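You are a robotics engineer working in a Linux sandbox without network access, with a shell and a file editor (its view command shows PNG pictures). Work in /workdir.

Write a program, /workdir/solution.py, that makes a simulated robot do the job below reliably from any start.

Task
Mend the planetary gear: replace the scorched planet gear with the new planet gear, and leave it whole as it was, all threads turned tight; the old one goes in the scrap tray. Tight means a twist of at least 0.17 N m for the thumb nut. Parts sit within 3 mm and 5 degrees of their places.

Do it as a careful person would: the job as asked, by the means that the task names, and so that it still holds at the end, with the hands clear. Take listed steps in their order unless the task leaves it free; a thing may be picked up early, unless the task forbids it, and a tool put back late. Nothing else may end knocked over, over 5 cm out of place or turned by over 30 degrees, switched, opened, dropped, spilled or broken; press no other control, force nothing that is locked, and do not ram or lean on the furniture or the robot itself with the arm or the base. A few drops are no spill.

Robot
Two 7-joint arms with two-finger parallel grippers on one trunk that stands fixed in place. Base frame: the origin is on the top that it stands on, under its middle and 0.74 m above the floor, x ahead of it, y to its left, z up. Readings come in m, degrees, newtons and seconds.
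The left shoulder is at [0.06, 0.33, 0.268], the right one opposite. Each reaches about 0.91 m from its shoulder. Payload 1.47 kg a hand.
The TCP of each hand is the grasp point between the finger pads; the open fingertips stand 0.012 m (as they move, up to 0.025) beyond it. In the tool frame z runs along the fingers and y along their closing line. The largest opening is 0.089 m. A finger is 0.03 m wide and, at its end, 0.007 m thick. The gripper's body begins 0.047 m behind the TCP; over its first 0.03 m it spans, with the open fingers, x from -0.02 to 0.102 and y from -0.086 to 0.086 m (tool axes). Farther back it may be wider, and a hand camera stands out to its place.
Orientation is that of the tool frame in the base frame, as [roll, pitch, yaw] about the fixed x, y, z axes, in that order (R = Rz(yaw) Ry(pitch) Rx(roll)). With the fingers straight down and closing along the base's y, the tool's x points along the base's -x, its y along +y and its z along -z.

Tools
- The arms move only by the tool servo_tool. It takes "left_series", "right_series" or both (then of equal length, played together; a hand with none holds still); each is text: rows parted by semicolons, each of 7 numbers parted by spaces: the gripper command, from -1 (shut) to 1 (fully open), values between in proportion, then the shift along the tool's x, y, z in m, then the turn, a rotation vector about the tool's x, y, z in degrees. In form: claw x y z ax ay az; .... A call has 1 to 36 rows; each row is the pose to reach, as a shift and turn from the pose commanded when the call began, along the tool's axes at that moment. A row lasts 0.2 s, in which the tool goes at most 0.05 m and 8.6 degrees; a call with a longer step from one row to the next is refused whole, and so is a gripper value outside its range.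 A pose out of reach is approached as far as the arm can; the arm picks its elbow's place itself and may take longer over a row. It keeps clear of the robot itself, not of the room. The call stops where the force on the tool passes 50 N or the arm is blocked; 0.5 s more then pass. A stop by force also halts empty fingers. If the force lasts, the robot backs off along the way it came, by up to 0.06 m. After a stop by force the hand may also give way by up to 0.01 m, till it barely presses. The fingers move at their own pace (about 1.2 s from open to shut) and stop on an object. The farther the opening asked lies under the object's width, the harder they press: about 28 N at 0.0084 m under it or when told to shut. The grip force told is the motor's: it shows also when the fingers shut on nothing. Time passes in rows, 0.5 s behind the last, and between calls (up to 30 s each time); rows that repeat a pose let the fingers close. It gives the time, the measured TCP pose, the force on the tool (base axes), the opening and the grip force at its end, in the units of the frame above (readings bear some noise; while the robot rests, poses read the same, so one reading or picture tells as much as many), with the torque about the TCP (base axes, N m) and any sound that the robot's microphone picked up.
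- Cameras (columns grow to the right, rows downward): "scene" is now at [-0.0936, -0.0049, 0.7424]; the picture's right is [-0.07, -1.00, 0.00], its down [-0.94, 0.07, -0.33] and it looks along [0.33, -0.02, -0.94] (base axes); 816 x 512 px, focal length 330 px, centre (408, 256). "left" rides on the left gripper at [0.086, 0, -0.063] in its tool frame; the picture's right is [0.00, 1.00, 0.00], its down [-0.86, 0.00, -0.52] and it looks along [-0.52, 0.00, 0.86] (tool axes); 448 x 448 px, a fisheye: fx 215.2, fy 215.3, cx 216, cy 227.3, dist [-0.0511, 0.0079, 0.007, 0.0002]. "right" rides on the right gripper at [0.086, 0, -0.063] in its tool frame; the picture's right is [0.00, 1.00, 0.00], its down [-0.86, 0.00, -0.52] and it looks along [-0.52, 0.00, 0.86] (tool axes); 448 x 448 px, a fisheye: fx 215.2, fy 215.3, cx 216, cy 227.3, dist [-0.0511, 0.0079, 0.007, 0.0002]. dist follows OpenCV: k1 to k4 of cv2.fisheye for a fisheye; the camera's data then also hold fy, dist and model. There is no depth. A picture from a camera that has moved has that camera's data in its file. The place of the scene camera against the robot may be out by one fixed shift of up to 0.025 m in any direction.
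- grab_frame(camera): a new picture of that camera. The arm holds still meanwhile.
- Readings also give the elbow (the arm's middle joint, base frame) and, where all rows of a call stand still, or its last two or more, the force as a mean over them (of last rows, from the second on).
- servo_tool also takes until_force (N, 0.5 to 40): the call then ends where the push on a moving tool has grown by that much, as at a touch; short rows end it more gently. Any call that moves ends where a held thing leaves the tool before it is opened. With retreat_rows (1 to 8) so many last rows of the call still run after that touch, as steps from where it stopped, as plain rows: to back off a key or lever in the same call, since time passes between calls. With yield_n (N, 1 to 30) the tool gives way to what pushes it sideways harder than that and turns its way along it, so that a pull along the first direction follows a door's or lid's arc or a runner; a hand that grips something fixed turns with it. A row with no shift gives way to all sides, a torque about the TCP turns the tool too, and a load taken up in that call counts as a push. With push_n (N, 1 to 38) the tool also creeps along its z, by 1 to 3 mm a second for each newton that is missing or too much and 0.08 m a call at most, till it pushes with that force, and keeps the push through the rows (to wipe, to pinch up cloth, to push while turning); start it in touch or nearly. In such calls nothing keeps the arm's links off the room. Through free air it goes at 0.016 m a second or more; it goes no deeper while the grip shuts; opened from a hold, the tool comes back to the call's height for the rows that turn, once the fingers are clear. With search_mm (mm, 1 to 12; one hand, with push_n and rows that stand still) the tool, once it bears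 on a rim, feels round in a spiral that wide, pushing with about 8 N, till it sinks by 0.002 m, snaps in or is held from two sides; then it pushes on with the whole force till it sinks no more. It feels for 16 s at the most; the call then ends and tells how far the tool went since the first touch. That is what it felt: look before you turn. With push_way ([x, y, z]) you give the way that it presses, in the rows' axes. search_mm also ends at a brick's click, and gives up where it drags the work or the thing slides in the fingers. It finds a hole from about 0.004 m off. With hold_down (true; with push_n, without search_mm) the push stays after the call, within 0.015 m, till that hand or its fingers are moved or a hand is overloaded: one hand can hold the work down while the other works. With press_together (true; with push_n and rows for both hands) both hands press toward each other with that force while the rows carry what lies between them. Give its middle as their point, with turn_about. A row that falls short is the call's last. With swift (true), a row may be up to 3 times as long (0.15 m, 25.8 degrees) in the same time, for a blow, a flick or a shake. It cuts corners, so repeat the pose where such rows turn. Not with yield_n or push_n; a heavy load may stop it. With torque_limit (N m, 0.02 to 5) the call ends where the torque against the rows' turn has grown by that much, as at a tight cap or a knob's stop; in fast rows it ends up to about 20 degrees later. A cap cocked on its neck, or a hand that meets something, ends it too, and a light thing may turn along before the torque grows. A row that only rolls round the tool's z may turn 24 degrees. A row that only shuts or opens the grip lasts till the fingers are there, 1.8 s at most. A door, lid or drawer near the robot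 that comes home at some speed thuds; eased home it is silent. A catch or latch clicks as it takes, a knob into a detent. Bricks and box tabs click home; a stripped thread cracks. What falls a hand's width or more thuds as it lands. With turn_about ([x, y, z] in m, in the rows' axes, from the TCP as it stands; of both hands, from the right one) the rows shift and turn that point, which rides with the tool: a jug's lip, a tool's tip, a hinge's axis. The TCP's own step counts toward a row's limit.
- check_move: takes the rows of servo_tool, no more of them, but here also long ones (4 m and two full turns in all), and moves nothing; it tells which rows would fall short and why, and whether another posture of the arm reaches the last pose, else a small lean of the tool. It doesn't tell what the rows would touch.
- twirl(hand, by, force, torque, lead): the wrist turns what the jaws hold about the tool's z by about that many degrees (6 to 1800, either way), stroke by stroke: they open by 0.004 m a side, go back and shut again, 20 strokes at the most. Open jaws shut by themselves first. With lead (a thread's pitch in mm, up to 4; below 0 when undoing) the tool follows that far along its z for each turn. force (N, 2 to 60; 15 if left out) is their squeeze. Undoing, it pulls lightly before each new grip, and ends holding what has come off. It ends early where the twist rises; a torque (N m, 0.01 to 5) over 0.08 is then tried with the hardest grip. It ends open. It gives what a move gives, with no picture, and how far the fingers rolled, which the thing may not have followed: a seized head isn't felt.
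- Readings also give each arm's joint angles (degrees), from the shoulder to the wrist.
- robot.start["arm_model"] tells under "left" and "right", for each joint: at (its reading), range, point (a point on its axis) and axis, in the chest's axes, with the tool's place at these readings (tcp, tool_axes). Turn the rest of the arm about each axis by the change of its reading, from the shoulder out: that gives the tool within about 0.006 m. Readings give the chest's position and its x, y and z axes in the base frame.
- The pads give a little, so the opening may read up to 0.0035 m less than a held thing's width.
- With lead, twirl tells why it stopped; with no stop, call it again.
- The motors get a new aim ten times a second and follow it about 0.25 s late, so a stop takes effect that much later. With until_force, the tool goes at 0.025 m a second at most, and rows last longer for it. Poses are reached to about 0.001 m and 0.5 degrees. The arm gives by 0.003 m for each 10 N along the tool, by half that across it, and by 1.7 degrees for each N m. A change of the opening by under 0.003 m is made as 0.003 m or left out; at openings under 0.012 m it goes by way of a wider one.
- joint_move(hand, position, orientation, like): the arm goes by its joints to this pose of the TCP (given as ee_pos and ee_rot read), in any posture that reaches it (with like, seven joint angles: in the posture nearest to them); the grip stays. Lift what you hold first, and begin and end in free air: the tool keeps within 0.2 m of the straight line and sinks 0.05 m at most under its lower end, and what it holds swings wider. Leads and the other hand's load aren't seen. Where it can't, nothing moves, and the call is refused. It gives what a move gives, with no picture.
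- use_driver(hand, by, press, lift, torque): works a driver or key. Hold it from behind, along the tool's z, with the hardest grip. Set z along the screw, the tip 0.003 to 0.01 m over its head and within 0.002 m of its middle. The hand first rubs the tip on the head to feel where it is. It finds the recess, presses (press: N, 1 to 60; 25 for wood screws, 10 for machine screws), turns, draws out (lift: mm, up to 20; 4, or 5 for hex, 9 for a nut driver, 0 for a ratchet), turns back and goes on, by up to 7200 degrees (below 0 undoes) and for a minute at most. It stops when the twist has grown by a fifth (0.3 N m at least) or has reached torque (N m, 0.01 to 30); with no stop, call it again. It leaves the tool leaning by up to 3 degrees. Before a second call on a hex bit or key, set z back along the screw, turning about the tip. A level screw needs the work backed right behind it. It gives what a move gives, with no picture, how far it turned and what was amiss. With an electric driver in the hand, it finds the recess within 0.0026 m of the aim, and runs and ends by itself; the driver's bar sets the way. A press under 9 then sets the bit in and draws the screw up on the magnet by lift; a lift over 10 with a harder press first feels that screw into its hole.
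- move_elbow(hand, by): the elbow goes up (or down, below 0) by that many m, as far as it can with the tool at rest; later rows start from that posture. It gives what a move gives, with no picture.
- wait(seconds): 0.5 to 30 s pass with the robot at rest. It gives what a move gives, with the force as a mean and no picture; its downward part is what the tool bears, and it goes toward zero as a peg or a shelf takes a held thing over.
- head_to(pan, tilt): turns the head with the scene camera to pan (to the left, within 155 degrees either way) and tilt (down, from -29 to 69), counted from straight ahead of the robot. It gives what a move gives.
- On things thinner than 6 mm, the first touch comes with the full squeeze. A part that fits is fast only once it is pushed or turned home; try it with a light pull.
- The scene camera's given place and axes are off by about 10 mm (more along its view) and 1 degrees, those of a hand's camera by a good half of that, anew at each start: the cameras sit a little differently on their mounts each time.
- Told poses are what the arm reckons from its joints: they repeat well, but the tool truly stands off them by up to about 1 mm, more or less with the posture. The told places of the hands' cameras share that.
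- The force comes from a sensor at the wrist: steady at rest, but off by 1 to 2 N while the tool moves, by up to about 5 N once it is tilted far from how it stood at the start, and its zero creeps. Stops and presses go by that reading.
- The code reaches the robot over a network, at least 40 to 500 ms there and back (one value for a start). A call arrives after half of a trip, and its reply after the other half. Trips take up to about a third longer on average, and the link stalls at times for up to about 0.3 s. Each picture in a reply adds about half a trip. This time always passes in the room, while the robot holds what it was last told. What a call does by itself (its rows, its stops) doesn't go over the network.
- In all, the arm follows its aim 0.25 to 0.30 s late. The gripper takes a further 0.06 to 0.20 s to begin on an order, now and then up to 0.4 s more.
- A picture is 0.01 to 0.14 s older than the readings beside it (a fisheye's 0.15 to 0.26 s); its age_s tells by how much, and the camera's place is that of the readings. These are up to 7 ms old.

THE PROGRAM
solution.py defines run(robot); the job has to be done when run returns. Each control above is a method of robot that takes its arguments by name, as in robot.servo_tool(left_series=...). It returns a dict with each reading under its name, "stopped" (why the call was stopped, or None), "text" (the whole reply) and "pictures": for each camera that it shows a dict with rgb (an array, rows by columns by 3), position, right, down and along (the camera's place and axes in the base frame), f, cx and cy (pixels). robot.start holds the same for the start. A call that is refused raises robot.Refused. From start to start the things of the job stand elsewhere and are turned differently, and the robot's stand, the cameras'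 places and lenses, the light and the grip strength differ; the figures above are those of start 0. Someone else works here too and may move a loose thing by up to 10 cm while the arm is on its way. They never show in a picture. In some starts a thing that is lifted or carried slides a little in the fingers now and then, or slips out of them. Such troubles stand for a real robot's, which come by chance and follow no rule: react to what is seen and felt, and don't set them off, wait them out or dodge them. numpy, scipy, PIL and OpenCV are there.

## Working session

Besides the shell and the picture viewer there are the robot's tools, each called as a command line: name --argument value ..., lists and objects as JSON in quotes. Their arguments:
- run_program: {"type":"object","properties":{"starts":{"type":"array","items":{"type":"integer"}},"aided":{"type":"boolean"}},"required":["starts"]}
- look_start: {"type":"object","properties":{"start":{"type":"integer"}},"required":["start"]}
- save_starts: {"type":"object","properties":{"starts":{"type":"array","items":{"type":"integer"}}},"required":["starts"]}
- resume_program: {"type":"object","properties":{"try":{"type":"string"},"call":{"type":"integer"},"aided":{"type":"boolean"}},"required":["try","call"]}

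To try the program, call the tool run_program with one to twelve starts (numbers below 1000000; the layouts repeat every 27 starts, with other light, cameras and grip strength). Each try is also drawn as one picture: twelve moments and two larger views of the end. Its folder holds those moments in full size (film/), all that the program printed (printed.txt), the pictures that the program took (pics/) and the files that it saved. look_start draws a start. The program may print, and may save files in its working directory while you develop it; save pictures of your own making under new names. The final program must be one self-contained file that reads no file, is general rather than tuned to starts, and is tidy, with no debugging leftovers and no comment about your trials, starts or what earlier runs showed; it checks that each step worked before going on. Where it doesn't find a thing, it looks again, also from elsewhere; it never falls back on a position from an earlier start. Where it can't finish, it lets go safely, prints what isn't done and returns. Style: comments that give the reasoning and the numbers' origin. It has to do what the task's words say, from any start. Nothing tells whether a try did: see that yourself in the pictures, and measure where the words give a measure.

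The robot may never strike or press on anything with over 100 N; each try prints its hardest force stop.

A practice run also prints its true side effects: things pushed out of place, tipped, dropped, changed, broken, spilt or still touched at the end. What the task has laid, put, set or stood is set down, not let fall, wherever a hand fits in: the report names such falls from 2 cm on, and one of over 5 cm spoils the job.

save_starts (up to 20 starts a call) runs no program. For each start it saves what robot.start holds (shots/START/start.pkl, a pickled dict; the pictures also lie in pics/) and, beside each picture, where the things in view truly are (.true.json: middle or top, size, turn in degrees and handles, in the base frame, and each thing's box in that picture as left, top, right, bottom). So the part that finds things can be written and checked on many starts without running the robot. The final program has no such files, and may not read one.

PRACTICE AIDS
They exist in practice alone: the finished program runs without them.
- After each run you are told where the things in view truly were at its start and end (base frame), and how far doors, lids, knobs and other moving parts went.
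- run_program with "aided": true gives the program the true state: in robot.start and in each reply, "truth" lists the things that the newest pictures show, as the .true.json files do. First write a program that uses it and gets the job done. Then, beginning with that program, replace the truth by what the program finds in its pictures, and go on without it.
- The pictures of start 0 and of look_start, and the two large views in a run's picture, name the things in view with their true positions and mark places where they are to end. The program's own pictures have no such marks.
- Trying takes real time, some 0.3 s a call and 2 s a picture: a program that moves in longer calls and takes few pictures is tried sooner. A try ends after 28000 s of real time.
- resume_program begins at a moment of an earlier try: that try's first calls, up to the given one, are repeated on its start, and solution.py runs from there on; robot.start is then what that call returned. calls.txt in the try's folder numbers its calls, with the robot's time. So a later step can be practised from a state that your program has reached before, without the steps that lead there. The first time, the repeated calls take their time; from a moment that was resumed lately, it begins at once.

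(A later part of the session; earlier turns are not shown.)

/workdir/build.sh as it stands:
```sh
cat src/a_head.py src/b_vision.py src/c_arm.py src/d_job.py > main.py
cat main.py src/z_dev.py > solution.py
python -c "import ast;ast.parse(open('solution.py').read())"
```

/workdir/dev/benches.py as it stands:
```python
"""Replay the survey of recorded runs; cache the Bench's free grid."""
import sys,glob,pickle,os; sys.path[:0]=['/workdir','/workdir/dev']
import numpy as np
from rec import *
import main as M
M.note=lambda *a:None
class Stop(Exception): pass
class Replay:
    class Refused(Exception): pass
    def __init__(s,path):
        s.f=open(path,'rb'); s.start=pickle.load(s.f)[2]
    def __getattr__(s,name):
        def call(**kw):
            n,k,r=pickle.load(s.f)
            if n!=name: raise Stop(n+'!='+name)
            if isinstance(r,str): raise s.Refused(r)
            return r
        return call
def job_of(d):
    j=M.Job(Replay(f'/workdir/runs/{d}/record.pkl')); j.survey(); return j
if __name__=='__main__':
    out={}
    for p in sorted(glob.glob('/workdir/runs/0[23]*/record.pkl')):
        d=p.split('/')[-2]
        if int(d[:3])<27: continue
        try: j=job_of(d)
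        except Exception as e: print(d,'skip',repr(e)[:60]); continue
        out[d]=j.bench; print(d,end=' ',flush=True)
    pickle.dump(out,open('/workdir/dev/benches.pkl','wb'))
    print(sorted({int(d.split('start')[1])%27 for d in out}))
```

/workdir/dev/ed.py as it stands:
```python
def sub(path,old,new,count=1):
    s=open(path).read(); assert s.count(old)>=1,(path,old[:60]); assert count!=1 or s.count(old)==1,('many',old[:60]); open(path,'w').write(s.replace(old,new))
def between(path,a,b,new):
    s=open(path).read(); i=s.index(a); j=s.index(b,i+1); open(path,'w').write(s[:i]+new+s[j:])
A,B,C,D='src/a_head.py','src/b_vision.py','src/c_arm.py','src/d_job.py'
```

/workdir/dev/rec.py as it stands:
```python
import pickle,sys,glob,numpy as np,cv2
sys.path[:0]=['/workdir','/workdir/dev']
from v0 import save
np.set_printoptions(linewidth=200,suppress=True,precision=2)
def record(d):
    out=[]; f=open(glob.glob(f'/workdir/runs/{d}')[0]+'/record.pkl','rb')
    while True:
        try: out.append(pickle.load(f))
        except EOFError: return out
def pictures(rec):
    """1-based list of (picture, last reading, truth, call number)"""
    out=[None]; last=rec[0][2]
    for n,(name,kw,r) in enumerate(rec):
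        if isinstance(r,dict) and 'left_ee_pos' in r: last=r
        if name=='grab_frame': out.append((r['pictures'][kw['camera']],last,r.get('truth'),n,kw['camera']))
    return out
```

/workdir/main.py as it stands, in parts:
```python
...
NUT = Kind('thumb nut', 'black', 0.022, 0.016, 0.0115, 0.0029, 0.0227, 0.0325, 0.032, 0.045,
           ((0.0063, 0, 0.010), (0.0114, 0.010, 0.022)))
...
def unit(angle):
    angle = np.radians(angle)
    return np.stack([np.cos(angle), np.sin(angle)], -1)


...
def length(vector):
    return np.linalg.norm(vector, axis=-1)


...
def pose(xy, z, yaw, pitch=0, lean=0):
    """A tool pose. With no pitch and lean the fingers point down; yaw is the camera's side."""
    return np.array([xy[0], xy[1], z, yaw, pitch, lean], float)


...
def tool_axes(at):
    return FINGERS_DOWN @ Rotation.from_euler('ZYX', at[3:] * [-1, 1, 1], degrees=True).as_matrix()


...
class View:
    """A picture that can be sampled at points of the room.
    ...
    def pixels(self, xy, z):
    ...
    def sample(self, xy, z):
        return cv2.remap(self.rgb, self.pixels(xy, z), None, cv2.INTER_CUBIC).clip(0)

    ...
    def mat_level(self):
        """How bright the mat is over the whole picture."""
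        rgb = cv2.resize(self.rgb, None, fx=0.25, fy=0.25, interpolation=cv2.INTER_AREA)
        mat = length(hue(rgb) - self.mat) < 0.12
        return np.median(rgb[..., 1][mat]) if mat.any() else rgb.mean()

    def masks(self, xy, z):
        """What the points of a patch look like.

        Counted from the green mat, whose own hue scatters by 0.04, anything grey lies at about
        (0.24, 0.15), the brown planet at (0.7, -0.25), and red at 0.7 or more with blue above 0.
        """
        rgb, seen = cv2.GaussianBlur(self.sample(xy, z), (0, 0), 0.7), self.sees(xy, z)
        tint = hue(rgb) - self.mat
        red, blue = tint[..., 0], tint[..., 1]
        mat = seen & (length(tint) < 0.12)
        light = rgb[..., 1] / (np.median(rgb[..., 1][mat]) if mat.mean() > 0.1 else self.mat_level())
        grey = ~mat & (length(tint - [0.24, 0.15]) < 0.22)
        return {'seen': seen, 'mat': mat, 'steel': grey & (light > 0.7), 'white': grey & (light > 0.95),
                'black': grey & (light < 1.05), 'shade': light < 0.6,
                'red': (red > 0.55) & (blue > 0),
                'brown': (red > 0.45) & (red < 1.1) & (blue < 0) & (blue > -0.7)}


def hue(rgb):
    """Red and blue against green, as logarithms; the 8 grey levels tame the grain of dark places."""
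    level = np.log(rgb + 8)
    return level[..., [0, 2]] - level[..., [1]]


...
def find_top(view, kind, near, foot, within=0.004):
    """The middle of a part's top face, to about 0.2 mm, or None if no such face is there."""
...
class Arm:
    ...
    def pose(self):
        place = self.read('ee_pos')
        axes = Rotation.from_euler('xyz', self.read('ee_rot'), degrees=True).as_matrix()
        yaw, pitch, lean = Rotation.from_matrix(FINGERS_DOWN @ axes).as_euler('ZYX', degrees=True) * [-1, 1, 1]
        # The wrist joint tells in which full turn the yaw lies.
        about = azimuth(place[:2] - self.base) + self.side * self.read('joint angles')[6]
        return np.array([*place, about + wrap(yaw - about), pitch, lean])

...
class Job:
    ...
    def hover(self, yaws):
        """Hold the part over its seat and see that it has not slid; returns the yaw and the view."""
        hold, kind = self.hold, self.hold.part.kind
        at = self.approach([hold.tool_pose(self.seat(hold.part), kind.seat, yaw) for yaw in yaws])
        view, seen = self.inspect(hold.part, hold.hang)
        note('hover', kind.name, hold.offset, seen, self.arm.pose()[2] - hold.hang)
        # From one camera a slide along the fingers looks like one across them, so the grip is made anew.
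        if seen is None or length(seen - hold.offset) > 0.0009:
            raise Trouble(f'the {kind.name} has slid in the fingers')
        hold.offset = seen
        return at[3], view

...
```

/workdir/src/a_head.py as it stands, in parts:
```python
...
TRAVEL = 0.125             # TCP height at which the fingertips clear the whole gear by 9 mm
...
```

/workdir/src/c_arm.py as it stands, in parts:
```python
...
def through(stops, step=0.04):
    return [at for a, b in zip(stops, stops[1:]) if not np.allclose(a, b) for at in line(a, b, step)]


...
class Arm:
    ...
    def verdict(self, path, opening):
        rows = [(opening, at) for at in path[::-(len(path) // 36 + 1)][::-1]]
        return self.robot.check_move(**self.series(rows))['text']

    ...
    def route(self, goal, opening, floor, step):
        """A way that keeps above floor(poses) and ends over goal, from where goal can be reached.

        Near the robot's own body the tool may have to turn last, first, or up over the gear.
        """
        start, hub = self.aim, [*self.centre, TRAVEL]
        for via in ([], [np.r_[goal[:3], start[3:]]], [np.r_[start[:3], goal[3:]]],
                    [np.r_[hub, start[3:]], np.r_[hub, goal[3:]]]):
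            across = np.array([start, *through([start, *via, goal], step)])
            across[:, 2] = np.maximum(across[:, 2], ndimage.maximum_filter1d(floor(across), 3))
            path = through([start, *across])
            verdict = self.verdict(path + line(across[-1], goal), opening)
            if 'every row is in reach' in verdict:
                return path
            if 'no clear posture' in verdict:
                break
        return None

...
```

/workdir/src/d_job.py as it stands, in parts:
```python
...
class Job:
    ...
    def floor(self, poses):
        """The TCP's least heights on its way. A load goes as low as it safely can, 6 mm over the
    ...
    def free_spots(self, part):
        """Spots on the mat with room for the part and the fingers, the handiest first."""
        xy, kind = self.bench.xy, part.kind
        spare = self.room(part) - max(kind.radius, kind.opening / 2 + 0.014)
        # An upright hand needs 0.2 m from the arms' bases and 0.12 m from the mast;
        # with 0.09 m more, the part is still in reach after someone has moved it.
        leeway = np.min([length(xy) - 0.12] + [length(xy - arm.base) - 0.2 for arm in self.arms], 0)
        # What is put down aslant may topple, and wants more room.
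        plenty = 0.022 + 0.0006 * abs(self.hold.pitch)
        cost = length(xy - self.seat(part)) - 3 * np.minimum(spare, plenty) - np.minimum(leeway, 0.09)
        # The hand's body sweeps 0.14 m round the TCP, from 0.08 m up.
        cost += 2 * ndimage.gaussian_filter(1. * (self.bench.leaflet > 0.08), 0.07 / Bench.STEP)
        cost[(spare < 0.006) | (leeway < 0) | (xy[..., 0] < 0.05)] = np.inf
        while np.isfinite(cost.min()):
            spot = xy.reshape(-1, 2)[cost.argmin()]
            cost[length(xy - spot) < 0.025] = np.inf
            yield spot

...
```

View /tmp/a.png

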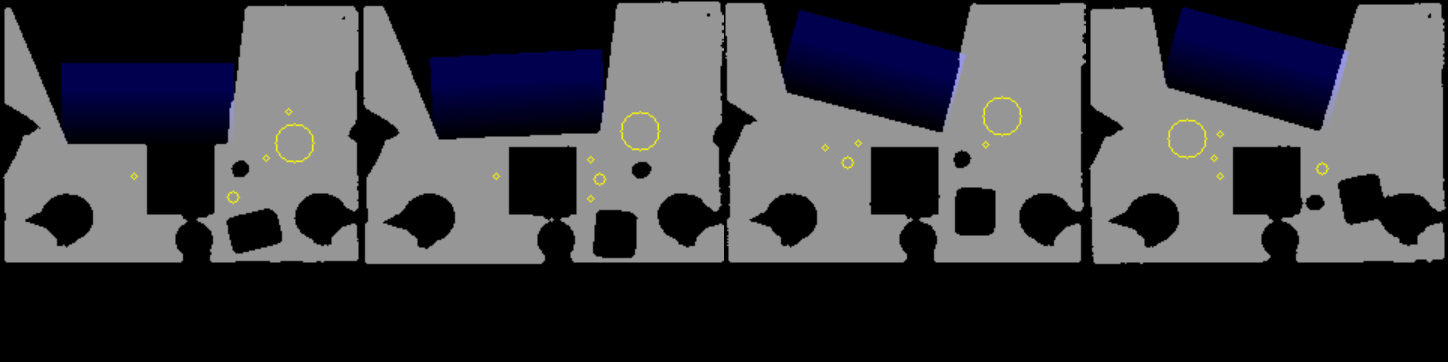

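```bash
cd /workdir && python - <<'E'
import sys; sys.path.insert(0,'dev')
from ed import *
between(C,"        Near the robot's own body the tool may have to turn last","            verdict = self.verdict(path + line","""        Near the robot's own body the tool may have to turn last, first, or up over the gear.
        Rather than climb over the leaflet's corner, it bends its way towards the robot.
        \"\"\"
        start, hub, ways = self.aim, [*self.centre, TRAVEL], []
        for via in ([], [np.r_[goal[:3], start[3:]]], [np.r_[start[:3], goal[3:]]],
                    [np.r_[hub, start[3:]], np.r_[hub, goal[3:]]], [(start + goal) / 2 - [0.06, 0, 0, 0, 0, 0]]):
            across = np.array([start, *through([start, *via, goal], step)])
            across[:, 2] = np.maximum(across[:, 2], ndimage.maximum_filter1d(floor(across), 3))
            ways.append(across)
        for across in sorted(ways, key=lambda across: round(max(across[:, 2].max(), TRAVEL + 0.02), 2)):
            path = through([start, *across])
""")
sub(D,"cost += 2 * ndimage.gaussian_filter","cost += ndimage.gaussian_filter")
E
sh build.sh; python /tmp/plan.py 039_start70 030_start62 039_start76 038_start85 039_start75; grep -n "p5[0-9] \|p6[0-9] \|p7[0-4] " runs/039_start67/log.txt | cut -c1-150 | head -70
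```

```text
039_start70 hand wheel 0 [ 0.11 -0.1 ] 0.0 foot peak 0.082 end 0.036 true clash -0.145
039_start70 thumb nut 0 [ 0.24 -0.17] -112.5 foot peak 0.110 end 0.036 true clash -0.042
039_start70 thumb nut 0 [0.19 0.17] -90.0 foot peak 0.103 end 0.036 true clash -0.031
039_start70 thumb nut 0 [ 0.3 -0.2] -90.0 foot peak 0.112 end 0.036 true clash -0.038
039_start70 carrier 0 [ 0.35 -0.27] 0.0 foot peak 0.152 end 0.036 true clash -0.031
030_start62 hand wheel 0 [ 0.18 -0.12] 0.0 foot peak 0.082 end 0.036 true clash -0.068
030_start62 thumb nut 0 [ 0.12 -0.1 ] 0.0 foot peak 0.060 end 0.036 true clash -0.173
030_start62 thumb nut 0 [ 0.23 -0.09] -180.0 foot peak 0.079 end 0.036 true clash -0.019
030_start62 thumb nut 0 [0.19 0.18] 0.0 foot peak 0.060 end 0.036 true clash -0.027
030_start62 carrier 0 [ 0.29 -0.21] -90.0 foot peak 0.090 end 0.036 true clash -0.021
039_start76 hand wheel 0 [0.22 0.19] 0.0 foot peak 0.082 end 0.036 true clash -0.072
039_start76 thumb nut 0 [ 0.28 -0.15] -112.5 foot peak 0.100 end 0.036 true clash -0.046
039_start76 thumb nut 0 [0.28 0.15] -180.0 foot peak 0.059 end 0.036 true clash -0.026
039_start76 thumb nut 0 [0.17 0.16] 0.0 foot peak 0.060 end 0.036 true clash -1.000
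039_start76 carrier 0 [ 0.33 -0.22] -22.5 foot peak 0.113 end 0.036 true clash -0.034
038_start85 hand wheel 0 [ 0.2  -0.12] 0.0 foot peak 0.082 end 0.036 true clash -0.048
038_start85 thumb nut 0 [ 0.25 -0.09] -180.0 foot peak 0.059 end 0.036 true clash -0.046
038_start85 thumb nut 0 [0.29 0.15] 90.0 foot peak 0.059 end 0.036 true clash -0.041
038_start85 thumb nut 0 [0.21 0.17] 0.0 foot peak 0.059 end 0.036 true clash -1.000
038_start85 carrier 0 [0.27 0.24] 0.0 foot peak 0.082 end 0.036 true clash -0.045
039_start75 hand wheel 0 [ 0.22 -0.12] 0.0 foot peak 0.082 end 0.036 true clash -0.116
039_start75 thumb nut 0 [ 0.15 -0.1 ] -45.0 foot peak 0.059 end 0.036 true clash -1.000
039_start75 thumb nut 0 [0.29 0.02] -135.0 foot peak 0.059 end 0.036 true clash -0.024
039_start75 thumb nut 0 [0.2  0.17] 0.0 foot peak 0.060 end 0.036 true clash -0.125
039_start75 carrier 0 [0.27 0.23] 45.0 foot peak 0.082 end 0.036 true clash -0.026
255: 626s c361 p50 margin shape thumb nut [0.92 1.0 0.90 0.96] @stand_over
256: 626s c361 p50 margin bore 1.7593 thumb nut @stand_over
257: 626s c361 p50 margin circle 0.4458 0.0869 thumb nut @stand_over
258: 626s c361 p50 margin face 1.0000 thumb nut @stand_over
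259: 626s c361 p50 margin bore 1.4061 thumb nut @stand_over
260: 626s c361 p50 margin circle 0.3445 0.0460 thumb nut @stand_over
261: 626s c361 p50 margin face 1.0000 thumb nut @stand_over
262: 626s c361 p50 margin bore 0.2521 thumb nut @stand_over
263: 626s c361 p50 margin circle -0.9000 0.1501 thumb nut @stand_over
264: 626s c361 p50 margin bore 0.4408 thumb nut @stand_over
265: 626s c361 p50 margin circle -0.3415 0.4232 thumb nut @stand_over
266: 631s c365 p51 margin shape thumb nut [0.92 0.83 0.73 0.99] @stand_over
267: 631s c365 p51 margin bore 1.0985 thumb nut @stand_over
268: 631s c365 p51 margin circle 0.3361 0.0921 thumb nut @stand_over
269: 631s c365 p51 margin face 1.0000 thumb nut @stand_over
270: 631s c365 p51 margin bore 2.0678 thumb nut @stand_over
271: 631s c365 p51 margin circle 0.4373 0.0677 thumb nut @stand_over
272: 631s c365 p51 margin face 0.6806 thumb nut @stand_over
273: 631s c365 p51 margin bore 0.4280 thumb nut @stand_over
274: 631s c365 p51 margin circle 0.5993 0.3663 thumb nut @stand_over
275: 634s c369 p52 margin shape thumb nut [0.92 1.0 0.86 1.0] @search
276: 634s c369 p52 margin bore 1.4336 thumb nut @search
277: 634s c369 p52 margin circle 0.2148 0.0814 thumb nut @search
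278: 634s c369 p52 margin face 1.0000 thumb nut @search
279: 634s c369 p52 margin bore 1.2224 thumb nut @search
280: 634s c369 p52 margin circle 0.1707 0.0658 thumb nut @search
281: 634s c369 p52 margin face 1.0000 thumb nut @search
282: 634s c369 p52 margin bore 1.1570 thumb nut @search
283: 634s c369 p52 margin circle 0.1466 0.0756 thumb nut @search
284: 634s c369 p52 margin face 1.0000 thumb nut @search
285: 634s c369 p52 margin bore 0.2176 thumb nut @search
286: 634s c369 p52 margin circle 0.8126 0.4959 thumb nut @search
287: 634s c369 p52 margin bore 0.1823 thumb nut @search
288: 634s c369 p52 margin circle -0.5885 0.2038 thumb nut @search
289: 634s c369 p52 margin face 0.7639 thumb nut @search
290: 634s c369 p52 margin bore 0.2294 thumb nut @search
291: 634s c369 p52 margin circle 0.7399 0.4244 thumb nut @search
292: 634s c369 p52 margin bore 0.0524 thumb nut @search
293: 634s c369 p52 margin bore 0.0143 thumb nut @search
294: 634s c369 p52 margin bore 0.0160 thumb nut @search
295: 634s c369 p52 margin bore 0.3561 thumb nut @search
296: 634s c369 p52 margin circle 1.3241 0.5121 thumb nut @search
297: 634s c369 p52 margin bore 0.0134 thumb nut @search
298: 634s c369 p52 margin bore 0.0711 thumb nut @search
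299: 634s c369 p52 margin bore 0.6008 thumb nut @search
300: 634s c369 p52 margin circle 4.6298 0.2862 thumb nut @search
301: 638s c373 p53 margin shape thumb nut [0.93 1.0 0.90 0.94] @stand_over
302: 638s c373 p53 margin bore 1.7821 thumb nut @stand_over
303: 638s c373 p53 margin circle 0.4648 0.0997 thumb nut @stand_over
304: 638s c373 p53 margin face 1.0000 thumb nut @stand_over
305: 638s c373 p53 margin bore 1.4148 thumb nut @stand_over
306: 638s c373 p53 margin circle 0.1670 0.0554 thumb nut @stand_over
307: 638s c373 p53 margin face 1.0000 thumb nut @stand_over
308: 638s c373 p53 margin bore 0.3777 thumb nut @stand_over
309: 638s c373 p53 margin circle 1.0384 0.3394 thumb nut @stand_over
310: 643s c377 p54 margin shape thumb nut [0.92 0.85 0.70 1.00] @stand_over
311: 643s c377 p54 margin bore 1.1232 thumb nut @stand_over
312: 643s c377 p54 margin circle 0.3161 0.1196 thumb nut @stand_over
313: 643s c377 p54 margin face 1.0000 thumb nut @stand_over
314: 643s c377 p54 margin bore 2.0743 thumb nut @stand_over
315: 643s c377 p54 margin circle 0.4489 0.0558 thumb nut @stand_over
316: 643s c377 p54 margin face 0.7361 thumb nut @stand_over
317: 643s c377 p54 margin bore 0.4022 thumb nut @stand_over
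318: 643s c377 p54 margin circle 0.7387 0.2985 thumb nut @stand_over
319: 643s c377 p54 margin face 0.7500 thumb nut @stand_over
320: 647s c381 p55 margin shape thumb nut [0.92 1.0 0.86 1.0] @search
321: 647s c381 p55 margin bore 1.4398 thumb nut @search
322: 647s c381 p55 margin circle 0.2781 0.0849 thumb nut @search
323: 647s c381 p55 margin face 1.0000 thumb nut @search
324: 647s c381 p55 margin bore 1.1911 thumb nut @search
```

```bash
cd /workdir && cat > /tmp/face.py <<'E'
import sys; sys.path[:0]=['/workdir','/workdir/dev']
from benches import *
from main import *
d='039_start67'
j=job_of(d); P=pictures(record(d))
print(j.arm.hand,j.arm.mat)
ims=[]
for i in (50,51,54):
    pic,last=P[i][:2]; arm=j.arm; arm.reply=last; at=arm.pose()
    print(P[i][4],at.round(3))
    v=View(dict(pic,position=at[:3]+tool_axes(at)@arm.lens),arm.mount,arm.mat)
    c=find_top(v,NUT,np.array([.231,-.105]),0,.006)
    face=c+unit(np.arange(0,360,10))[:,None]*np.linspace(.007,.01,4)[:,None]
    rgb=cv2.GaussianBlur(v.sample(face,.022),(0,0),.7); t=hue(rgb)-v.mat
    print(v.mat_level()); print(rgb[::3,1].round().astype(int).tolist()); print(t[::3,1].round(2).tolist()); print(v.masks(face,.022)['black'][::3,1]*1)
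    im=np.ascontiguousarray(pic['rgb']); px=v.pixels(c[None],.022)[0].round().astype(int)
    ims.append(cv2.resize((255*(im[px[1]-50:px[1]+50,px[0]-50:px[0]+50]/255)**.6).astype(np.uint8),None,fx=4,fy=4,interpolation=cv2.INTER_CUBIC))
cv2.imwrite('/tmp/a.png',np.hstack(ims)[...,::-1])
E
python /tmp/face.py; grep -h "margin face" runs/039_*/log.txt | awk '{print $NF, ($6<0.8?"lo":($6<0.95?"mid":"hi"))}' | sort | uniq -c
```

```text
right [-0.23 -0.1 ]
right [  0.23  -0.1    0.12 -45.2   -0.3    0.1 ]
90.25
[[68, 70, 73], [71, 72, 75], [72, 73, 77], [73, 75, 79], [75, 76, 80], [75, 76, 80], [75, 76, 80], [72, 73, 76], [69, 71, 73], [67, 69, 73], [67, 69, 72], [67, 68, 71]]
[[0.20999999344348907, 0.14000000059604645], [0.20999999344348907, 0.14000000059604645], [0.20999999344348907, 0.14000000059604645], [0.20999999344348907, 0.14000000059604645], [0.20999999344348907, 0.14000000059604645], [0.20999999344348907, 0.14000000059604645], [0.20999999344348907, 0.14000000059604645], [0.20999999344348907, 0.14000000059604645], [0.20999999344348907, 0.12999999523162842], [0.20000000298023224, 0.14000000059604645], [0.20000000298023224, 0.14000000059604645], [0.20000000298023224, 0.14000000059604645]]
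[1 1 1 1 1 1 1 1 1 1 1 1]
right [  0.23  -0.1    0.07 -45.2   -0.3    0.1 ]
89.125
[[90, 92, 95], [92, 93, 98], [93, 95, 99], [93, 95, 99], [94, 95, 99], [92, 93, 98], [89, 92, 95], [87, 88, 92], [85, 86, 90], [85, 86, 91], [87, 88, 92], [87, 89, 93]]
[[0.20999999344348907, 0.14000000059604645], [0.20999999344348907, 0.15000000596046448], [0.20999999344348907, 0.14000000059604645], [0.20999999344348907, 0.14000000059604645], [0.20999999344348907, 0.12999999523162842], [0.20999999344348907, 0.14000000059604645], [0.20000000298023224, 0.14000000059604645], [0.20999999344348907, 0.14000000059604645], [0.20999999344348907, 0.14000000059604645], [0.20999999344348907, 0.14000000059604645], [0.20999999344348907, 0.14000000059604645], [0.20999999344348907, 0.14000000059604645]]
[1 1 0 0 0 1 1 1 1 1 1 1]
right [  0.23  -0.1    0.07 -45.1    0.1   -0.1 ]
87.125
[[86, 88, 92], [88, 90, 94], [90, 92, 96], [91, 93, 97], [91, 93, 97], [89, 91, 95], [86, 88, 92], [84, 86, 89], [83, 84, 88], [83, 84, 88], [84, 86, 90], [86, 87, 91]]
[[0.20000000298023224, 0.14000000059604645], [0.20999999344348907, 0.14000000059604645], [0.20999999344348907, 0.14000000059604645], [0.20999999344348907, 0.14000000059604645], [0.20999999344348907, 0.14000000059604645], [0.20999999344348907, 0.14000000059604645], [0.20000000298023224, 0.14000000059604645], [0.20999999344348907, 0.14000000059604645], [0.20999999344348907, 0.14000000059604645], [0.20999999344348907, 0.12999999523162842], [0.20999999344348907, 0.14000000059604645], [0.20999999344348907, 0.12999999523162842]]
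[1 1 0 0 0 1 1 1 1 1 1 1]
     42 @park hi
     29 @park lo
     24 @search hi
      3 @search lo
    124 @stand_over hi
    109 @stand_over lo
      2 @stand_over mid
```

View /tmp/a.png

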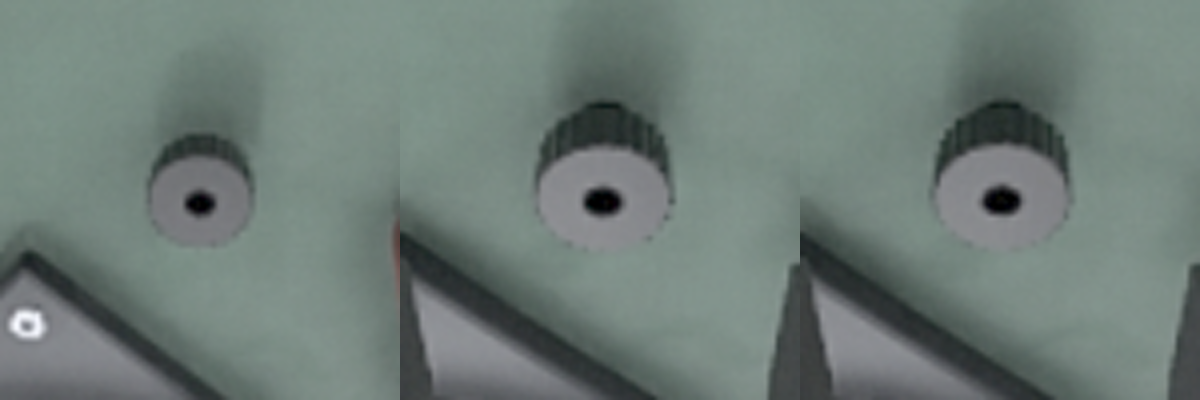

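```bash
cd /workdir && python - <<'E'
import sys; sys.path.insert(0,'dev')
from ed import *
sub(B,"'black': grey & (light < 1.05)","'black': grey & (light < 1.4)")
sub(B,"""        (0.24, 0.15), the brown planet at (0.7, -0.25), and red at 0.7 or more with blue above 0.
""","""        (0.24, 0.15), the brown planet at (0.7, -0.25), and red at 0.7 or more with blue above 0.
        The black nuts are glossy, and may outshine the mat where they catch the light.
""")
sub(D,"length(seen - hold.offset) > 0.0009:","length(seen - hold.offset) > 0.0012:")
E
sh build.sh; awk 'length>120' main.py | cut -c1-60; cat dev/rsum.sh
```

```text
#!/bin/sh
for d in runs/$1; do echo "== $d"; grep -E "INJECT|MISHAP|CRASH|REFUSED|STOPPED|moved|FALLEN|TRUE|grip \[|thud$2" $d/log.txt | grep -v -E "torque (against|grew)" | sed -E 's/0\.([0-9]{3})[0-9]/.\1/g' | cut -c1-150 | head -${3:-60}; done
```

run_program --starts '[97,116,103,112,94,77,78,79,80,81]'

```text
start 97: the program ran to its end; ended at 1145 s after 597 calls; force stops 0; side effects: none; picture: runs/041_start97/film.png
truly, at the start (base frame, m): ring gear middle [0.155, 0.035, 0.022], turned 0.0 degrees; planet gear middle [0.2, 0.035, 0.026], turned 10.0 degrees; planet gear middle [0.132, 0.074, 0.026], turned 130.0 degrees; planet gear middle [0.185, -0.12, 0.012], turned -139.0 degrees; sun gear middle [0.155, 0.035, 0.045], turned 0.0 degrees; planet carrier middle [0.166, 0.035, 0.049], turned -90.0 degrees; thumb nut middle [0.2, 0.035, 0.056], turned -90.0 degrees; thumb nut middle [0.133, 0.074, 0.056], turned -90.0 degrees; thumb nut middle [0.132, -0.004, 0.056], turned -90.0 degrees; hand wheel middle [0.155, 0.035, 0.078], turned 0.0 degrees; scorched planet gear middle [0.133, -0.004, 0.026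], turned -110.0 degrees; scrap top [0.022, -0.155, 0.004], turned -76.0 degrees; leaflet middle [0.349, 0.121, 0.133], turned -90.0 degrees
truly, at the end (base frame, m): ring gear middle [0.155, 0.035, 0.022], turned 0.0 degrees; planet gear middle [0.2, 0.035, 0.026], turned 10.0 degrees; planet gear middle [0.132, 0.074, 0.026], turned 130.0 degrees; planet gear middle [0.133, -0.004, 0.026], turned -11.0 degrees; sun gear middle [0.155, 0.035, 0.045], turned 1.0 degrees; planet carrier middle [0.166, 0.035, 0.049], turned -90.0 degrees; thumb nut middle [0.2, 0.035, 0.056], turned 9.0 degrees; thumb nut middle [0.133, 0.074, 0.056], turned 12.0 degrees; thumb nut middle [0.133, -0.004, 0.056], turned 33.0 degrees; hand wheel middle [0.155, 0.035, 0.078], turned 0.0 degrees; scorched planet gear middle [0.02, -0.154, 0.016], turned -169.0 degrees; scrap top [0.022, -0.155, 0.004], turned -76.0 degrees; leaflet middle [0.419, -0.935, 0.133], turned -90.0 degrees; vacuum gauge middle [0.21, -0.81, 0.018], turned -90.0 degrees; motor driver middle [0.255, 0.855, 0.011], turned -90.0 degrees; brass thumb nut middle [0.18, 0.865, 0.007], turned -90.0 degrees
The planetary gear is mended. Thumb nuts: 0.30 N m, 0.30 N m, 0.30 N m

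start 116: the program ran to its end; ended at 1023 s after 537 calls; force stops 0; side effects: none; picture: runs/041_start116/film.png
truly, at the start (base frame, m): ring gear middle [0.155, 0.035, 0.022], turned 0.0 degrees; planet gear middle [0.2, 0.035, 0.026], turned 10.0 degrees; planet gear middle [0.132, 0.074, 0.026], turned 130.0 degrees; planet gear middle [0.182, -0.222, 0.012], turned 122.0 degrees; sun gear middle [0.155, 0.035, 0.045], turned 0.0 degrees; planet carrier middle [0.166, 0.035, 0.049], turned -90.0 degrees; thumb nut middle [0.2, 0.035, 0.056], turned -90.0 degrees; thumb nut middle [0.133, 0.074, 0.056], turned -90.0 degrees; thumb nut middle [0.132, -0.004, 0.056], turned -90.0 degrees; hand wheel middle [0.155, 0.035, 0.078], turned 0.0 degrees; scorched planet gear middle [0.133, -0.004, 0.026], turned -110.0 degrees; scrap top [0.015, -0.151, 0.004], turned 177.0 degrees; leaflet middle [0.368, 0.099, 0.133], turned -88.0 degrees
truly, at the end (base frame, m): ring gear middle [0.155, 0.035, 0.022], turned 0.0 degrees; planet gear middle [0.2, 0.035, 0.026], turned 10.0 degrees; planet gear middle [0.132, 0.074, 0.026], turned 130.0 degrees; planet gear middle [0.132, -0.004, 0.026], turned 150.0 degrees; sun gear middle [0.155, 0.035, 0.045], turned 0.0 degrees; planet carrier middle [0.167, 0.035, 0.049], turned -90.0 degrees; thumb nut middle [0.2, 0.035, 0.056], turned 1.0 degrees; thumb nut middle [0.133, 0.074, 0.056], turned -79.0 degrees; thumb nut middle [0.133, -0.004, 0.056], turned 8.0 degrees; hand wheel middle [0.155, 0.035, 0.078], turned 0.0 degrees; scorched planet gear middle [0.015, -0.151, 0.016], turned -169.0 degrees; scrap top [0.015, -0.151, 0.004], turned 177.0 degrees; leaflet middle [0.419, -0.935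, 0.133], turned -90.0 degrees; vacuum gauge middle [0.21, -0.81, 0.018], turned -90.0 degrees; gauge stand middle [0.21, -0.81, 0.005], turned -90.0 degrees; leaflet middle [0.449, 0.995, 0.133], turned -90.0 degrees
The planetary gear is mended. Thumb nuts: 0.28 N m, 0.29 N m, 0.28 N m

start 103: the program ran to its end; ended at 1615 s after 972 calls; force stops 0; side effects: none; picture: runs/041_start103/film.png
truly, at the start (base frame, m): ring gear middle [0.155, 0.035, 0.022], turned 0.0 degrees; planet gear middle [0.2, 0.035, 0.026], turned 10.0 degrees; planet gear middle [0.133, 0.074, 0.026], turned 130.0 degrees; planet gear middle [0.21, -0.113, 0.012], turned -23.0 degrees; sun gear middle [0.155, 0.035, 0.045], turned 0.0 degrees; planet carrier middle [0.166, 0.035, 0.049], turned -90.0 degrees; thumb nut middle [0.2, 0.035, 0.056], turned -90.0 degrees; thumb nut middle [0.133, 0.074, 0.056], turned -90.0 degrees; thumb nut middle [0.132, -0.004, 0.056], turned -90.0 degrees; hand wheel middle [0.155, 0.035, 0.078], turned 0.0 degrees; scorched planet gear middle [0.132, -0.004, 0.026], turned -110.0 degrees; scrap top [0.074, -0.147, 0.004], turned -2.0 degrees; leaflet middle [0.426, 0.116, 0.133], turned -105.0 degrees; scrap tray middle [0.074, -0.147, 0.012], turned -2.0 degrees
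truly, at the end (base frame, m): ring gear middle [0.155, 0.035, 0.022], turned 0.0 degrees; planet gear middle [0.2, 0.035, 0.026], turned 10.0 degrees; planet gear middle [0.133, 0.074, 0.026], turned 130.0 degrees; planet gear middle [0.133, -0.004, 0.026], turned 110.0 degrees; sun gear middle [0.155, 0.035, 0.045], turned 0.0 degrees; planet carrier middle [0.167, 0.035, 0.049], turned -90.0 degrees; thumb nut middle [0.2, 0.035, 0.056], turned -160.0 degrees; thumb nut middle [0.133, 0.074, 0.056], turned 35.0 degrees; thumb nut middle [0.132, -0.004, 0.056], turned 78.0 degrees; hand wheel middle [0.155, 0.035, 0.078], turned 0.0 degrees; scorched planet gear middle [0.072, -0.148, 0.016], turned -169.0 degrees; scrap top [0.074, -0.147, 0.004], turned -2.0 degrees; leaflet middle [0.418, -0.935, 0.133], turned -90.0 degrees; vacuum gauge middle [0.21, -0.81, 0.018], turned -90.0 degrees; gauge stand middle [0.21, -0.81, 0.005], turned -90.0 degrees; leaflet middle [0.449, 0.995, 0.133], turned -90.0 degrees
The planetary gear is mended. Thumb nuts: 0.30 N m, 0.33 N m, 0.29 N m

start 112: the program ran to its end; ended at 1092 s after 556 calls; force stops 0; side effects: none; picture: runs/041_start112/film.png
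truly, at the start (base frame, m): ring gear middle [0.155, 0.035, 0.022], turned 0.0 degrees; planet gear middle [0.2, 0.035, 0.026], turned 10.0 degrees; planet gear middle [0.133, 0.074, 0.026], turned 130.0 degrees; planet gear middle [0.097, -0.091, 0.012], turned -69.0 degrees; sun gear middle [0.155, 0.035, 0.045], turned 0.0 degrees; planet carrier middle [0.166, 0.035, 0.049], turned -90.0 degrees; thumb nut middle [0.2, 0.035, 0.056], turned -90.0 degrees; thumb nut middle [0.133, 0.074, 0.056], turned -90.0 degrees; thumb nut middle [0.132, -0.004, 0.056], turned -90.0 degrees; hand wheel middle [0.155, 0.035, 0.078], turned 0.0 degrees; scorched planet gear middle [0.132, -0.004, 0.026], turned -110.0 degrees; scrap top [0.104, -0.211, 0.004], turned -169.0 degrees; leaflet middle [0.436, 0.068, 0.133], turned -106.0 degrees
truly, at the end (base frame, m): ring gear middle [0.155, 0.035, 0.022], turned 0.0 degrees; planet gear middle [0.2, 0.035, 0.026], turned 10.0 degrees; planet gear middle [0.133, 0.074, 0.026], turned 130.0 degrees; planet gear middle [0.133, -0.004, 0.026], turned -10.0 degrees; sun gear middle [0.155, 0.035, 0.045], turned 1.0 degrees; planet carrier middle [0.167, 0.035, 0.049], turned -90.0 degrees; thumb nut middle [0.2, 0.035, 0.056], turned -83.0 degrees; thumb nut middle [0.133, 0.074, 0.056], turned 101.0 degrees; thumb nut middle [0.132, -0.004, 0.056], turned -147.0 degrees; hand wheel middle [0.155, 0.035, 0.078], turned 0.0 degrees; scorched planet gear middle [0.104, -0.208, 0.016], turned -148.0 degrees; scrap top [0.104, -0.211, 0.004], turned -169.0 degrees; leaflet middle [0.418, -0.935, 0.133], turned -90.0 degrees; vacuum gauge middle [0.21, -0.81, 0.018], turned -90.0 degrees; gauge stand middle [0.21, -0.81, 0.005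], turned -90.0 degrees; leaflet middle [0.449, 0.995, 0.133], turned -90.0 degrees
The planetary gear is mended. Thumb nuts: 0.32 N m, 0.28 N m, 0.30 N m

start 94: the program ran to its end; ended at 1165 s after 579 calls; force stops 0; side effects: none; picture: runs/041_start94/film.png
truly, at the start (base frame, m): ring gear middle [0.155, 0.035, 0.022], turned 0.0 degrees; planet gear middle [0.2, 0.035, 0.026], turned 10.0 degrees; planet gear middle [0.133, 0.074, 0.026], turned 130.0 degrees; planet gear middle [0.089, 0.176, 0.012], turned -176.0 degrees; sun gear middle [0.155, 0.035, 0.045], turned 0.0 degrees; planet carrier middle [0.166, 0.035, 0.049], turned -90.0 degrees; thumb nut middle [0.2, 0.035, 0.056], turned -90.0 degrees; thumb nut middle [0.133, 0.074, 0.056], turned -90.0 degrees; thumb nut middle [0.132, -0.004, 0.056], turned -90.0 degrees; hand wheel middle [0.155, 0.035, 0.078], turned 0.0 degrees; scorched planet gear middle [0.132, -0.004, 0.026], turned -110.0 degrees; scrap top [0.116, -0.14, 0.004], turned 150.0 degrees; leaflet middle [0.463, 0.063, 0.133], turned -90.0 degrees; scrap tray middle [0.116, -0.14, 0.012], turned 150.0 degrees
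truly, at the end (base frame, m): ring gear middle [0.155, 0.035, 0.022], turned 0.0 degrees; planet gear middle [0.2, 0.035, 0.026], turned 10.0 degrees; planet gear middle [0.133, 0.074, 0.026], turned 130.0 degrees; planet gear middle [0.132, -0.004, 0.026], turned -109.0 degrees; sun gear middle [0.155, 0.035, 0.045], turned -2.0 degrees; planet carrier middle [0.166, 0.035, 0.049], turned -90.0 degrees; thumb nut middle [0.2, 0.035, 0.056], turned -80.0 degrees; thumb nut middle [0.133, 0.074, 0.056], turned 55.0 degrees; thumb nut middle [0.132, -0.004, 0.056], turned -32.0 degrees; hand wheel middle [0.155, 0.035, 0.078], turned 0.0 degrees; scorched planet gear middle [0.116, -0.139, 0.016], turned -126.0 degrees; scrap top [0.116, -0.14, 0.004], turned 150.0 degrees; leaflet middle [0.418, -0.935, 0.133], turned -90.0 degrees; vacuum gauge middle [0.21, -0.81, 0.018], turned -90.0 degrees; motor driver middle [0.255, 0.855, 0.011], turned -90.0 degrees; brass thumb nut middle [0.18, 0.865, 0.007], turned -90.0 degrees
The planetary gear is mended. Thumb nuts: 0.32 N m, 0.32 N m, 0.32 N m

start 77: the program ran to its end; ended at 1131 s after 688 calls; force stops 0; side effects: none; picture: runs/041_start77/film.png
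truly, at the start (base frame, m): ring gear middle [0.155, 0.035, 0.022], turned 0.0 degrees; planet gear middle [0.2, 0.035, 0.026], turned 10.0 degrees; planet gear middle [0.132, 0.074, 0.026], turned 130.0 degrees; planet gear middle [0.007, 0.165, 0.012], turned -62.0 degrees; sun gear middle [0.155, 0.035, 0.045], turned 0.0 degrees; planet carrier middle [0.166, 0.035, 0.049], turned -90.0 degrees; thumb nut middle [0.2, 0.035, 0.056], turned -90.0 degrees; thumb nut middle [0.133, 0.074, 0.056], turned -90.0 degrees; thumb nut middle [0.132, -0.004, 0.056], turned -90.0 degrees; hand wheel middle [0.155, 0.035, 0.078], turned 0.0 degrees; scorched planet gear middle [0.133, -0.004, 0.026], turned -110.0 degrees; scrap top [0.15, -0.195, 0.004], turned 81.0 degrees; leaflet middle [0.448, 0.159, 0.133], turned -92.0 degrees; scrap tray middle [0.15, -0.195, 0.012], turned 81.0 degrees
truly, at the end (base frame, m): ring gear middle [0.155, 0.035, 0.022], turned 0.0 degrees; planet gear middle [0.2, 0.035, 0.026], turned 9.0 degrees; planet gear middle [0.133, 0.074, 0.026], turned 129.0 degrees; planet gear middle [0.133, -0.004, 0.026], turned -10.0 degrees; sun gear middle [0.155, 0.035, 0.045], turned 1.0 degrees; planet carrier middle [0.167, 0.035, 0.049], turned -90.0 degrees; thumb nut middle [0.2, 0.035, 0.056], turned 12.0 degrees; thumb nut middle [0.133, 0.074, 0.056], turned 52.0 degrees; thumb nut middle [0.133, -0.004, 0.056], turned 25.0 degrees; hand wheel middle [0.155, 0.035, 0.078], turned 0.0 degrees; scorched planet gear middle [0.163, -0.174, 0.016], turned -169.0 degrees; scrap top [0.15, -0.195, 0.004], turned 81.0 degrees; leaflet middle [0.419, -0.935, 0.133], turned -90.0 degrees; vacuum gauge middle [0.21, -0.81, 0.018], turned -90.0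 degrees; motor driver middle [0.255, 0.855, 0.011], turned -90.0 degrees; brass thumb nut middle [0.18, 0.865, 0.007], turned -90.0 degrees
The planetary gear is mended. Thumb nuts: 0.27 N m, 0.33 N m, 0.32 N m

start 78: the program ran to its end; ended at 1233 s after 532 calls; force stops 0; side effects: none; picture: runs/041_start78/film.png
truly, at the start (base frame, m): ring gear middle [0.145, -0.035, 0.022], turned -180.0 degrees; planet gear middle [0.1, -0.035, 0.026], turned -170.0 degrees; planet gear middle [0.168, -0.074, 0.026], turned -50.0 degrees; planet gear middle [0.309, 0.117, 0.012], turned -142.0 degrees; sun gear middle [0.145, -0.035, 0.045], turned -180.0 degrees; planet carrier middle [0.134, -0.035, 0.049], turned 90.0 degrees; thumb nut middle [0.1, -0.035, 0.056], turned 90.0 degrees; thumb nut middle [0.167, -0.074, 0.056], turned 90.0 degrees; thumb nut middle [0.168, 0.004, 0.056], turned 90.0 degrees; hand wheel middle [0.145, -0.035, 0.078], turned -180.0 degrees; scorched planet gear middle [0.167, 0.004, 0.026], turned 70.0 degrees; scrap top [0.22, 0.24, 0.004], turned 90.0 degrees; scrap tray middle [0.22, 0.24, 0.012], turned 90.0 degrees
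truly, at the end (base frame, m): ring gear middle [0.145, -0.035, 0.022], turned 180.0 degrees; planet gear middle [0.1, -0.035, 0.026], turned -170.0 degrees; planet gear middle [0.167, -0.074, 0.026], turned -50.0 degrees; planet gear middle [0.168, 0.004, 0.026], turned 10.0 degrees; sun gear middle [0.145, -0.035, 0.045], turned 179.0 degrees; planet carrier middle [0.134, -0.035, 0.049], turned 91.0 degrees; thumb nut middle [0.1, -0.035, 0.056], turned -161.0 degrees; thumb nut middle [0.167, -0.074, 0.056], turned -166.0 degrees; thumb nut middle [0.168, 0.004, 0.056], turned 33.0 degrees; hand wheel middle [0.145, -0.035, 0.078], turned -180.0 degrees; scorched planet gear middle [0.218, 0.24, 0.016], turned 11.0 degrees; scrap top [0.22, 0.24, 0.004], turned 90.0 degrees; wheel middle [0.206, -0.86, 0.025], turned 180.0 degrees; spacer middle [0.195, -0.79, 0.027], turned 90.0 degrees; wheel chock middle [0.205, -0.86, 0.004], turned 90.0 degrees; gear motor middle [0.285, -0.857, 0.01], turned -90.0 degrees
The planetary gear is mended. Thumb nuts: 0.28 N m, 0.27 N m, 0.33 N m

start 79: the program ran to its end; ended at 1171 s after 558 calls; force stops 0; side effects: none; picture: runs/041_start79/film.png
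truly, at the start (base frame, m): ring gear middle [0.145, -0.035, 0.022], turned -180.0 degrees; planet gear middle [0.1, -0.035, 0.026], turned -170.0 degrees; planet gear middle [0.168, -0.074, 0.026], turned -50.0 degrees; planet gear middle [0.131, 0.118, 0.012], turned -82.0 degrees; sun gear middle [0.145, -0.035, 0.045], turned -180.0 degrees; planet carrier middle [0.134, -0.035, 0.049], turned 90.0 degrees; thumb nut middle [0.1, -0.035, 0.056], turned 90.0 degrees; thumb nut middle [0.167, -0.074, 0.056], turned 90.0 degrees; thumb nut middle [0.168, 0.004, 0.056], turned 90.0 degrees; hand wheel middle [0.145, -0.035, 0.078], turned -180.0 degrees; scorched planet gear middle [0.167, 0.004, 0.026], turned 70.0 degrees; scrap top [0.22, 0.24, 0.004], turned 90.0 degrees; scrap tray middle [0.22, 0.24, 0.012], turned 90.0 degrees
truly, at the end (base frame, m): ring gear middle [0.145, -0.035, 0.022], turned -180.0 degrees; planet gear middle [0.1, -0.035, 0.026], turned -170.0 degrees; planet gear middle [0.168, -0.074, 0.026], turned -50.0 degrees; planet gear middle [0.168, 0.004, 0.026], turned -30.0 degrees; sun gear middle [0.145, -0.035, 0.045], turned 180.0 degrees; planet carrier middle [0.134, -0.036, 0.049], turned 90.0 degrees; thumb nut middle [0.1, -0.035, 0.056], turned -150.0 degrees; thumb nut middle [0.167, -0.074, 0.056], turned 58.0 degrees; thumb nut middle [0.167, 0.004, 0.056], turned -102.0 degrees; hand wheel middle [0.145, -0.035, 0.078], turned 180.0 degrees; scorched planet gear middle [0.217, 0.241, 0.016], turned 11.0 degrees; scrap top [0.22, 0.24, 0.004], turned 90.0 degrees; wheel middle [0.206, -0.86, 0.025], turned 180.0 degrees; spacer middle [0.195, -0.79, 0.027], turned 90.0 degrees; wheel chock middle [0.205, -0.86,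 0.004], turned 90.0 degrees; gear motor middle [0.285, -0.857, 0.01], turned -90.0 degrees
The planetary gear is mended. Thumb nuts: 0.32 N m, 0.32 N m, 0.28 N m

start 80: the program ran to its end; ended at 1323 s after 995 calls; force stops 0; side effects: none; picture: runs/041_start80/film.png
truly, at the start (base frame, m): ring gear middle [0.145, -0.035, 0.022], turned -180.0 degrees; planet gear middle [0.1, -0.035, 0.026], turned -170.0 degrees; planet gear middle [0.168, -0.074, 0.026], turned -50.0 degrees; planet gear middle [0.113, 0.105, 0.012], turned 109.0 degrees; sun gear middle [0.145, -0.035, 0.045], turned -180.0 degrees; planet carrier middle [0.134, -0.035, 0.049], turned 90.0 degrees; thumb nut middle [0.1, -0.035, 0.056], turned 90.0 degrees; thumb nut middle [0.167, -0.074, 0.056], turned 90.0 degrees; thumb nut middle [0.168, 0.004, 0.056], turned 90.0 degrees; hand wheel middle [0.145, -0.035, 0.078], turned -180.0 degrees; scorched planet gear middle [0.167, 0.004, 0.026], turned 70.0 degrees; scrap top [0.22, 0.24, 0.004], turned 90.0 degrees; scrap tray middle [0.22, 0.24, 0.012], turned 90.0 degrees
truly, at the end (base frame, m): ring gear middle [0.145, -0.035, 0.022], turned -180.0 degrees; planet gear middle [0.1, -0.035, 0.026], turned -170.0 degrees; planet gear middle [0.168, -0.074, 0.026], turned -51.0 degrees; planet gear middle [0.167, 0.004, 0.026], turned 170.0 degrees; sun gear middle [0.145, -0.035, 0.045], turned -180.0 degrees; planet carrier middle [0.291, 0.115, 0.01], turned 60.0 degrees; thumb nut middle [0.225, 0.105, 0.011], turned 154.0 degrees; thumb nut middle [0.286, -0.126, 0.011], turned 151.0 degrees; thumb nut middle [0.285, 0.033, 0.011], turned 151.0 degrees; hand wheel middle [0.298, -0.036,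 0.014], turned 180.0 degrees; scorched planet gear middle [0.217, 0.238, 0.016], turned 10.0 degrees; scrap top [0.22, 0.24, 0.004], turned 90.0 degrees; wheel middle [0.206, -0.86, 0.025], turned 180.0 degrees; spacer middle [0.195, -0.79, 0.027], turned 90.0 degrees; wheel chock middle [0.205, -0.86, 0.004], turned 90.0 degrees; gear motor middle [0.285, -0.857, 0.01], turned -90.0 degrees
Giving up: the new planet is nowhere to be seen
Not done: fit the new planet, fit the carrier, fit the thumb nut, fit the thumb nut, fit the thumb nut, fit the hand wheel

start 81: the program ran to its end; ended at 1073 s after 573 calls; force stops 0; side effects: none; picture: runs/041_start81/film.png
truly, at the start (base frame, m): ring gear middle [0.145, -0.035, 0.022], turned -180.0 degrees; planet gear middle [0.1, -0.035, 0.026], turned -170.0 degrees; planet gear middle [0.168, -0.074, 0.026], turned -50.0 degrees; planet gear middle [0.268, 0.085, 0.012], turned 5.0 degrees; sun gear middle [0.145, -0.035, 0.045], turned -180.0 degrees; planet carrier middle [0.134, -0.035, 0.049], turned 90.0 degrees; thumb nut middle [0.1, -0.035, 0.056], turned 90.0 degrees; thumb nut middle [0.167, -0.074, 0.056], turned 90.0 degrees; thumb nut middle [0.168, 0.004, 0.056], turned 90.0 degrees; hand wheel middle [0.145, -0.035, 0.078], turned -180.0 degrees; scorched planet gear middle [0.167, 0.004, 0.026], turned 70.0 degrees; scrap top [0.22, 0.24, 0.004], turned 90.0 degrees; scrap tray middle [0.22, 0.24, 0.012], turned 90.0 degrees
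truly, at the end (base frame, m): ring gear middle [0.145, -0.035, 0.022], turned -180.0 degrees; planet gear middle [0.1, -0.035, 0.026], turned -170.0 degrees; planet gear middle [0.167, -0.074, 0.026], turned -50.0 degrees; planet gear middle [0.168, 0.004, 0.026], turned 71.0 degrees; sun gear middle [0.145, -0.035, 0.045], turned -180.0 degrees; planet carrier middle [0.134, -0.035, 0.049], turned 90.0 degrees; thumb nut middle [0.1, -0.035, 0.056], turned -172.0 degrees; thumb nut middle [0.168, -0.074, 0.056], turned 98.0 degrees; thumb nut middle [0.167, 0.004, 0.056], turned 112.0 degrees; hand wheel middle [0.145, -0.035, 0.078], turned -170.0 degrees; scorched planet gear middle [0.217, 0.241, 0.016], turned 10.0 degrees; scrap top [0.22, 0.24, 0.004], turned 90.0 degrees; wheel middle [0.206, -0.86, 0.025], turned 180.0 degrees; spacer middle [0.195, -0.79, 0.027], turned 90.0 degrees; wheel chock middle [0.205, -0.86, 0.004], turned 90.0 degrees; gear motor middle [0.285, -0.857, 0.01], turned -90.0 degrees
The planetary gear is mended. Thumb nuts: 0.31 N m, 0.32 N m, 0.31 N m
```

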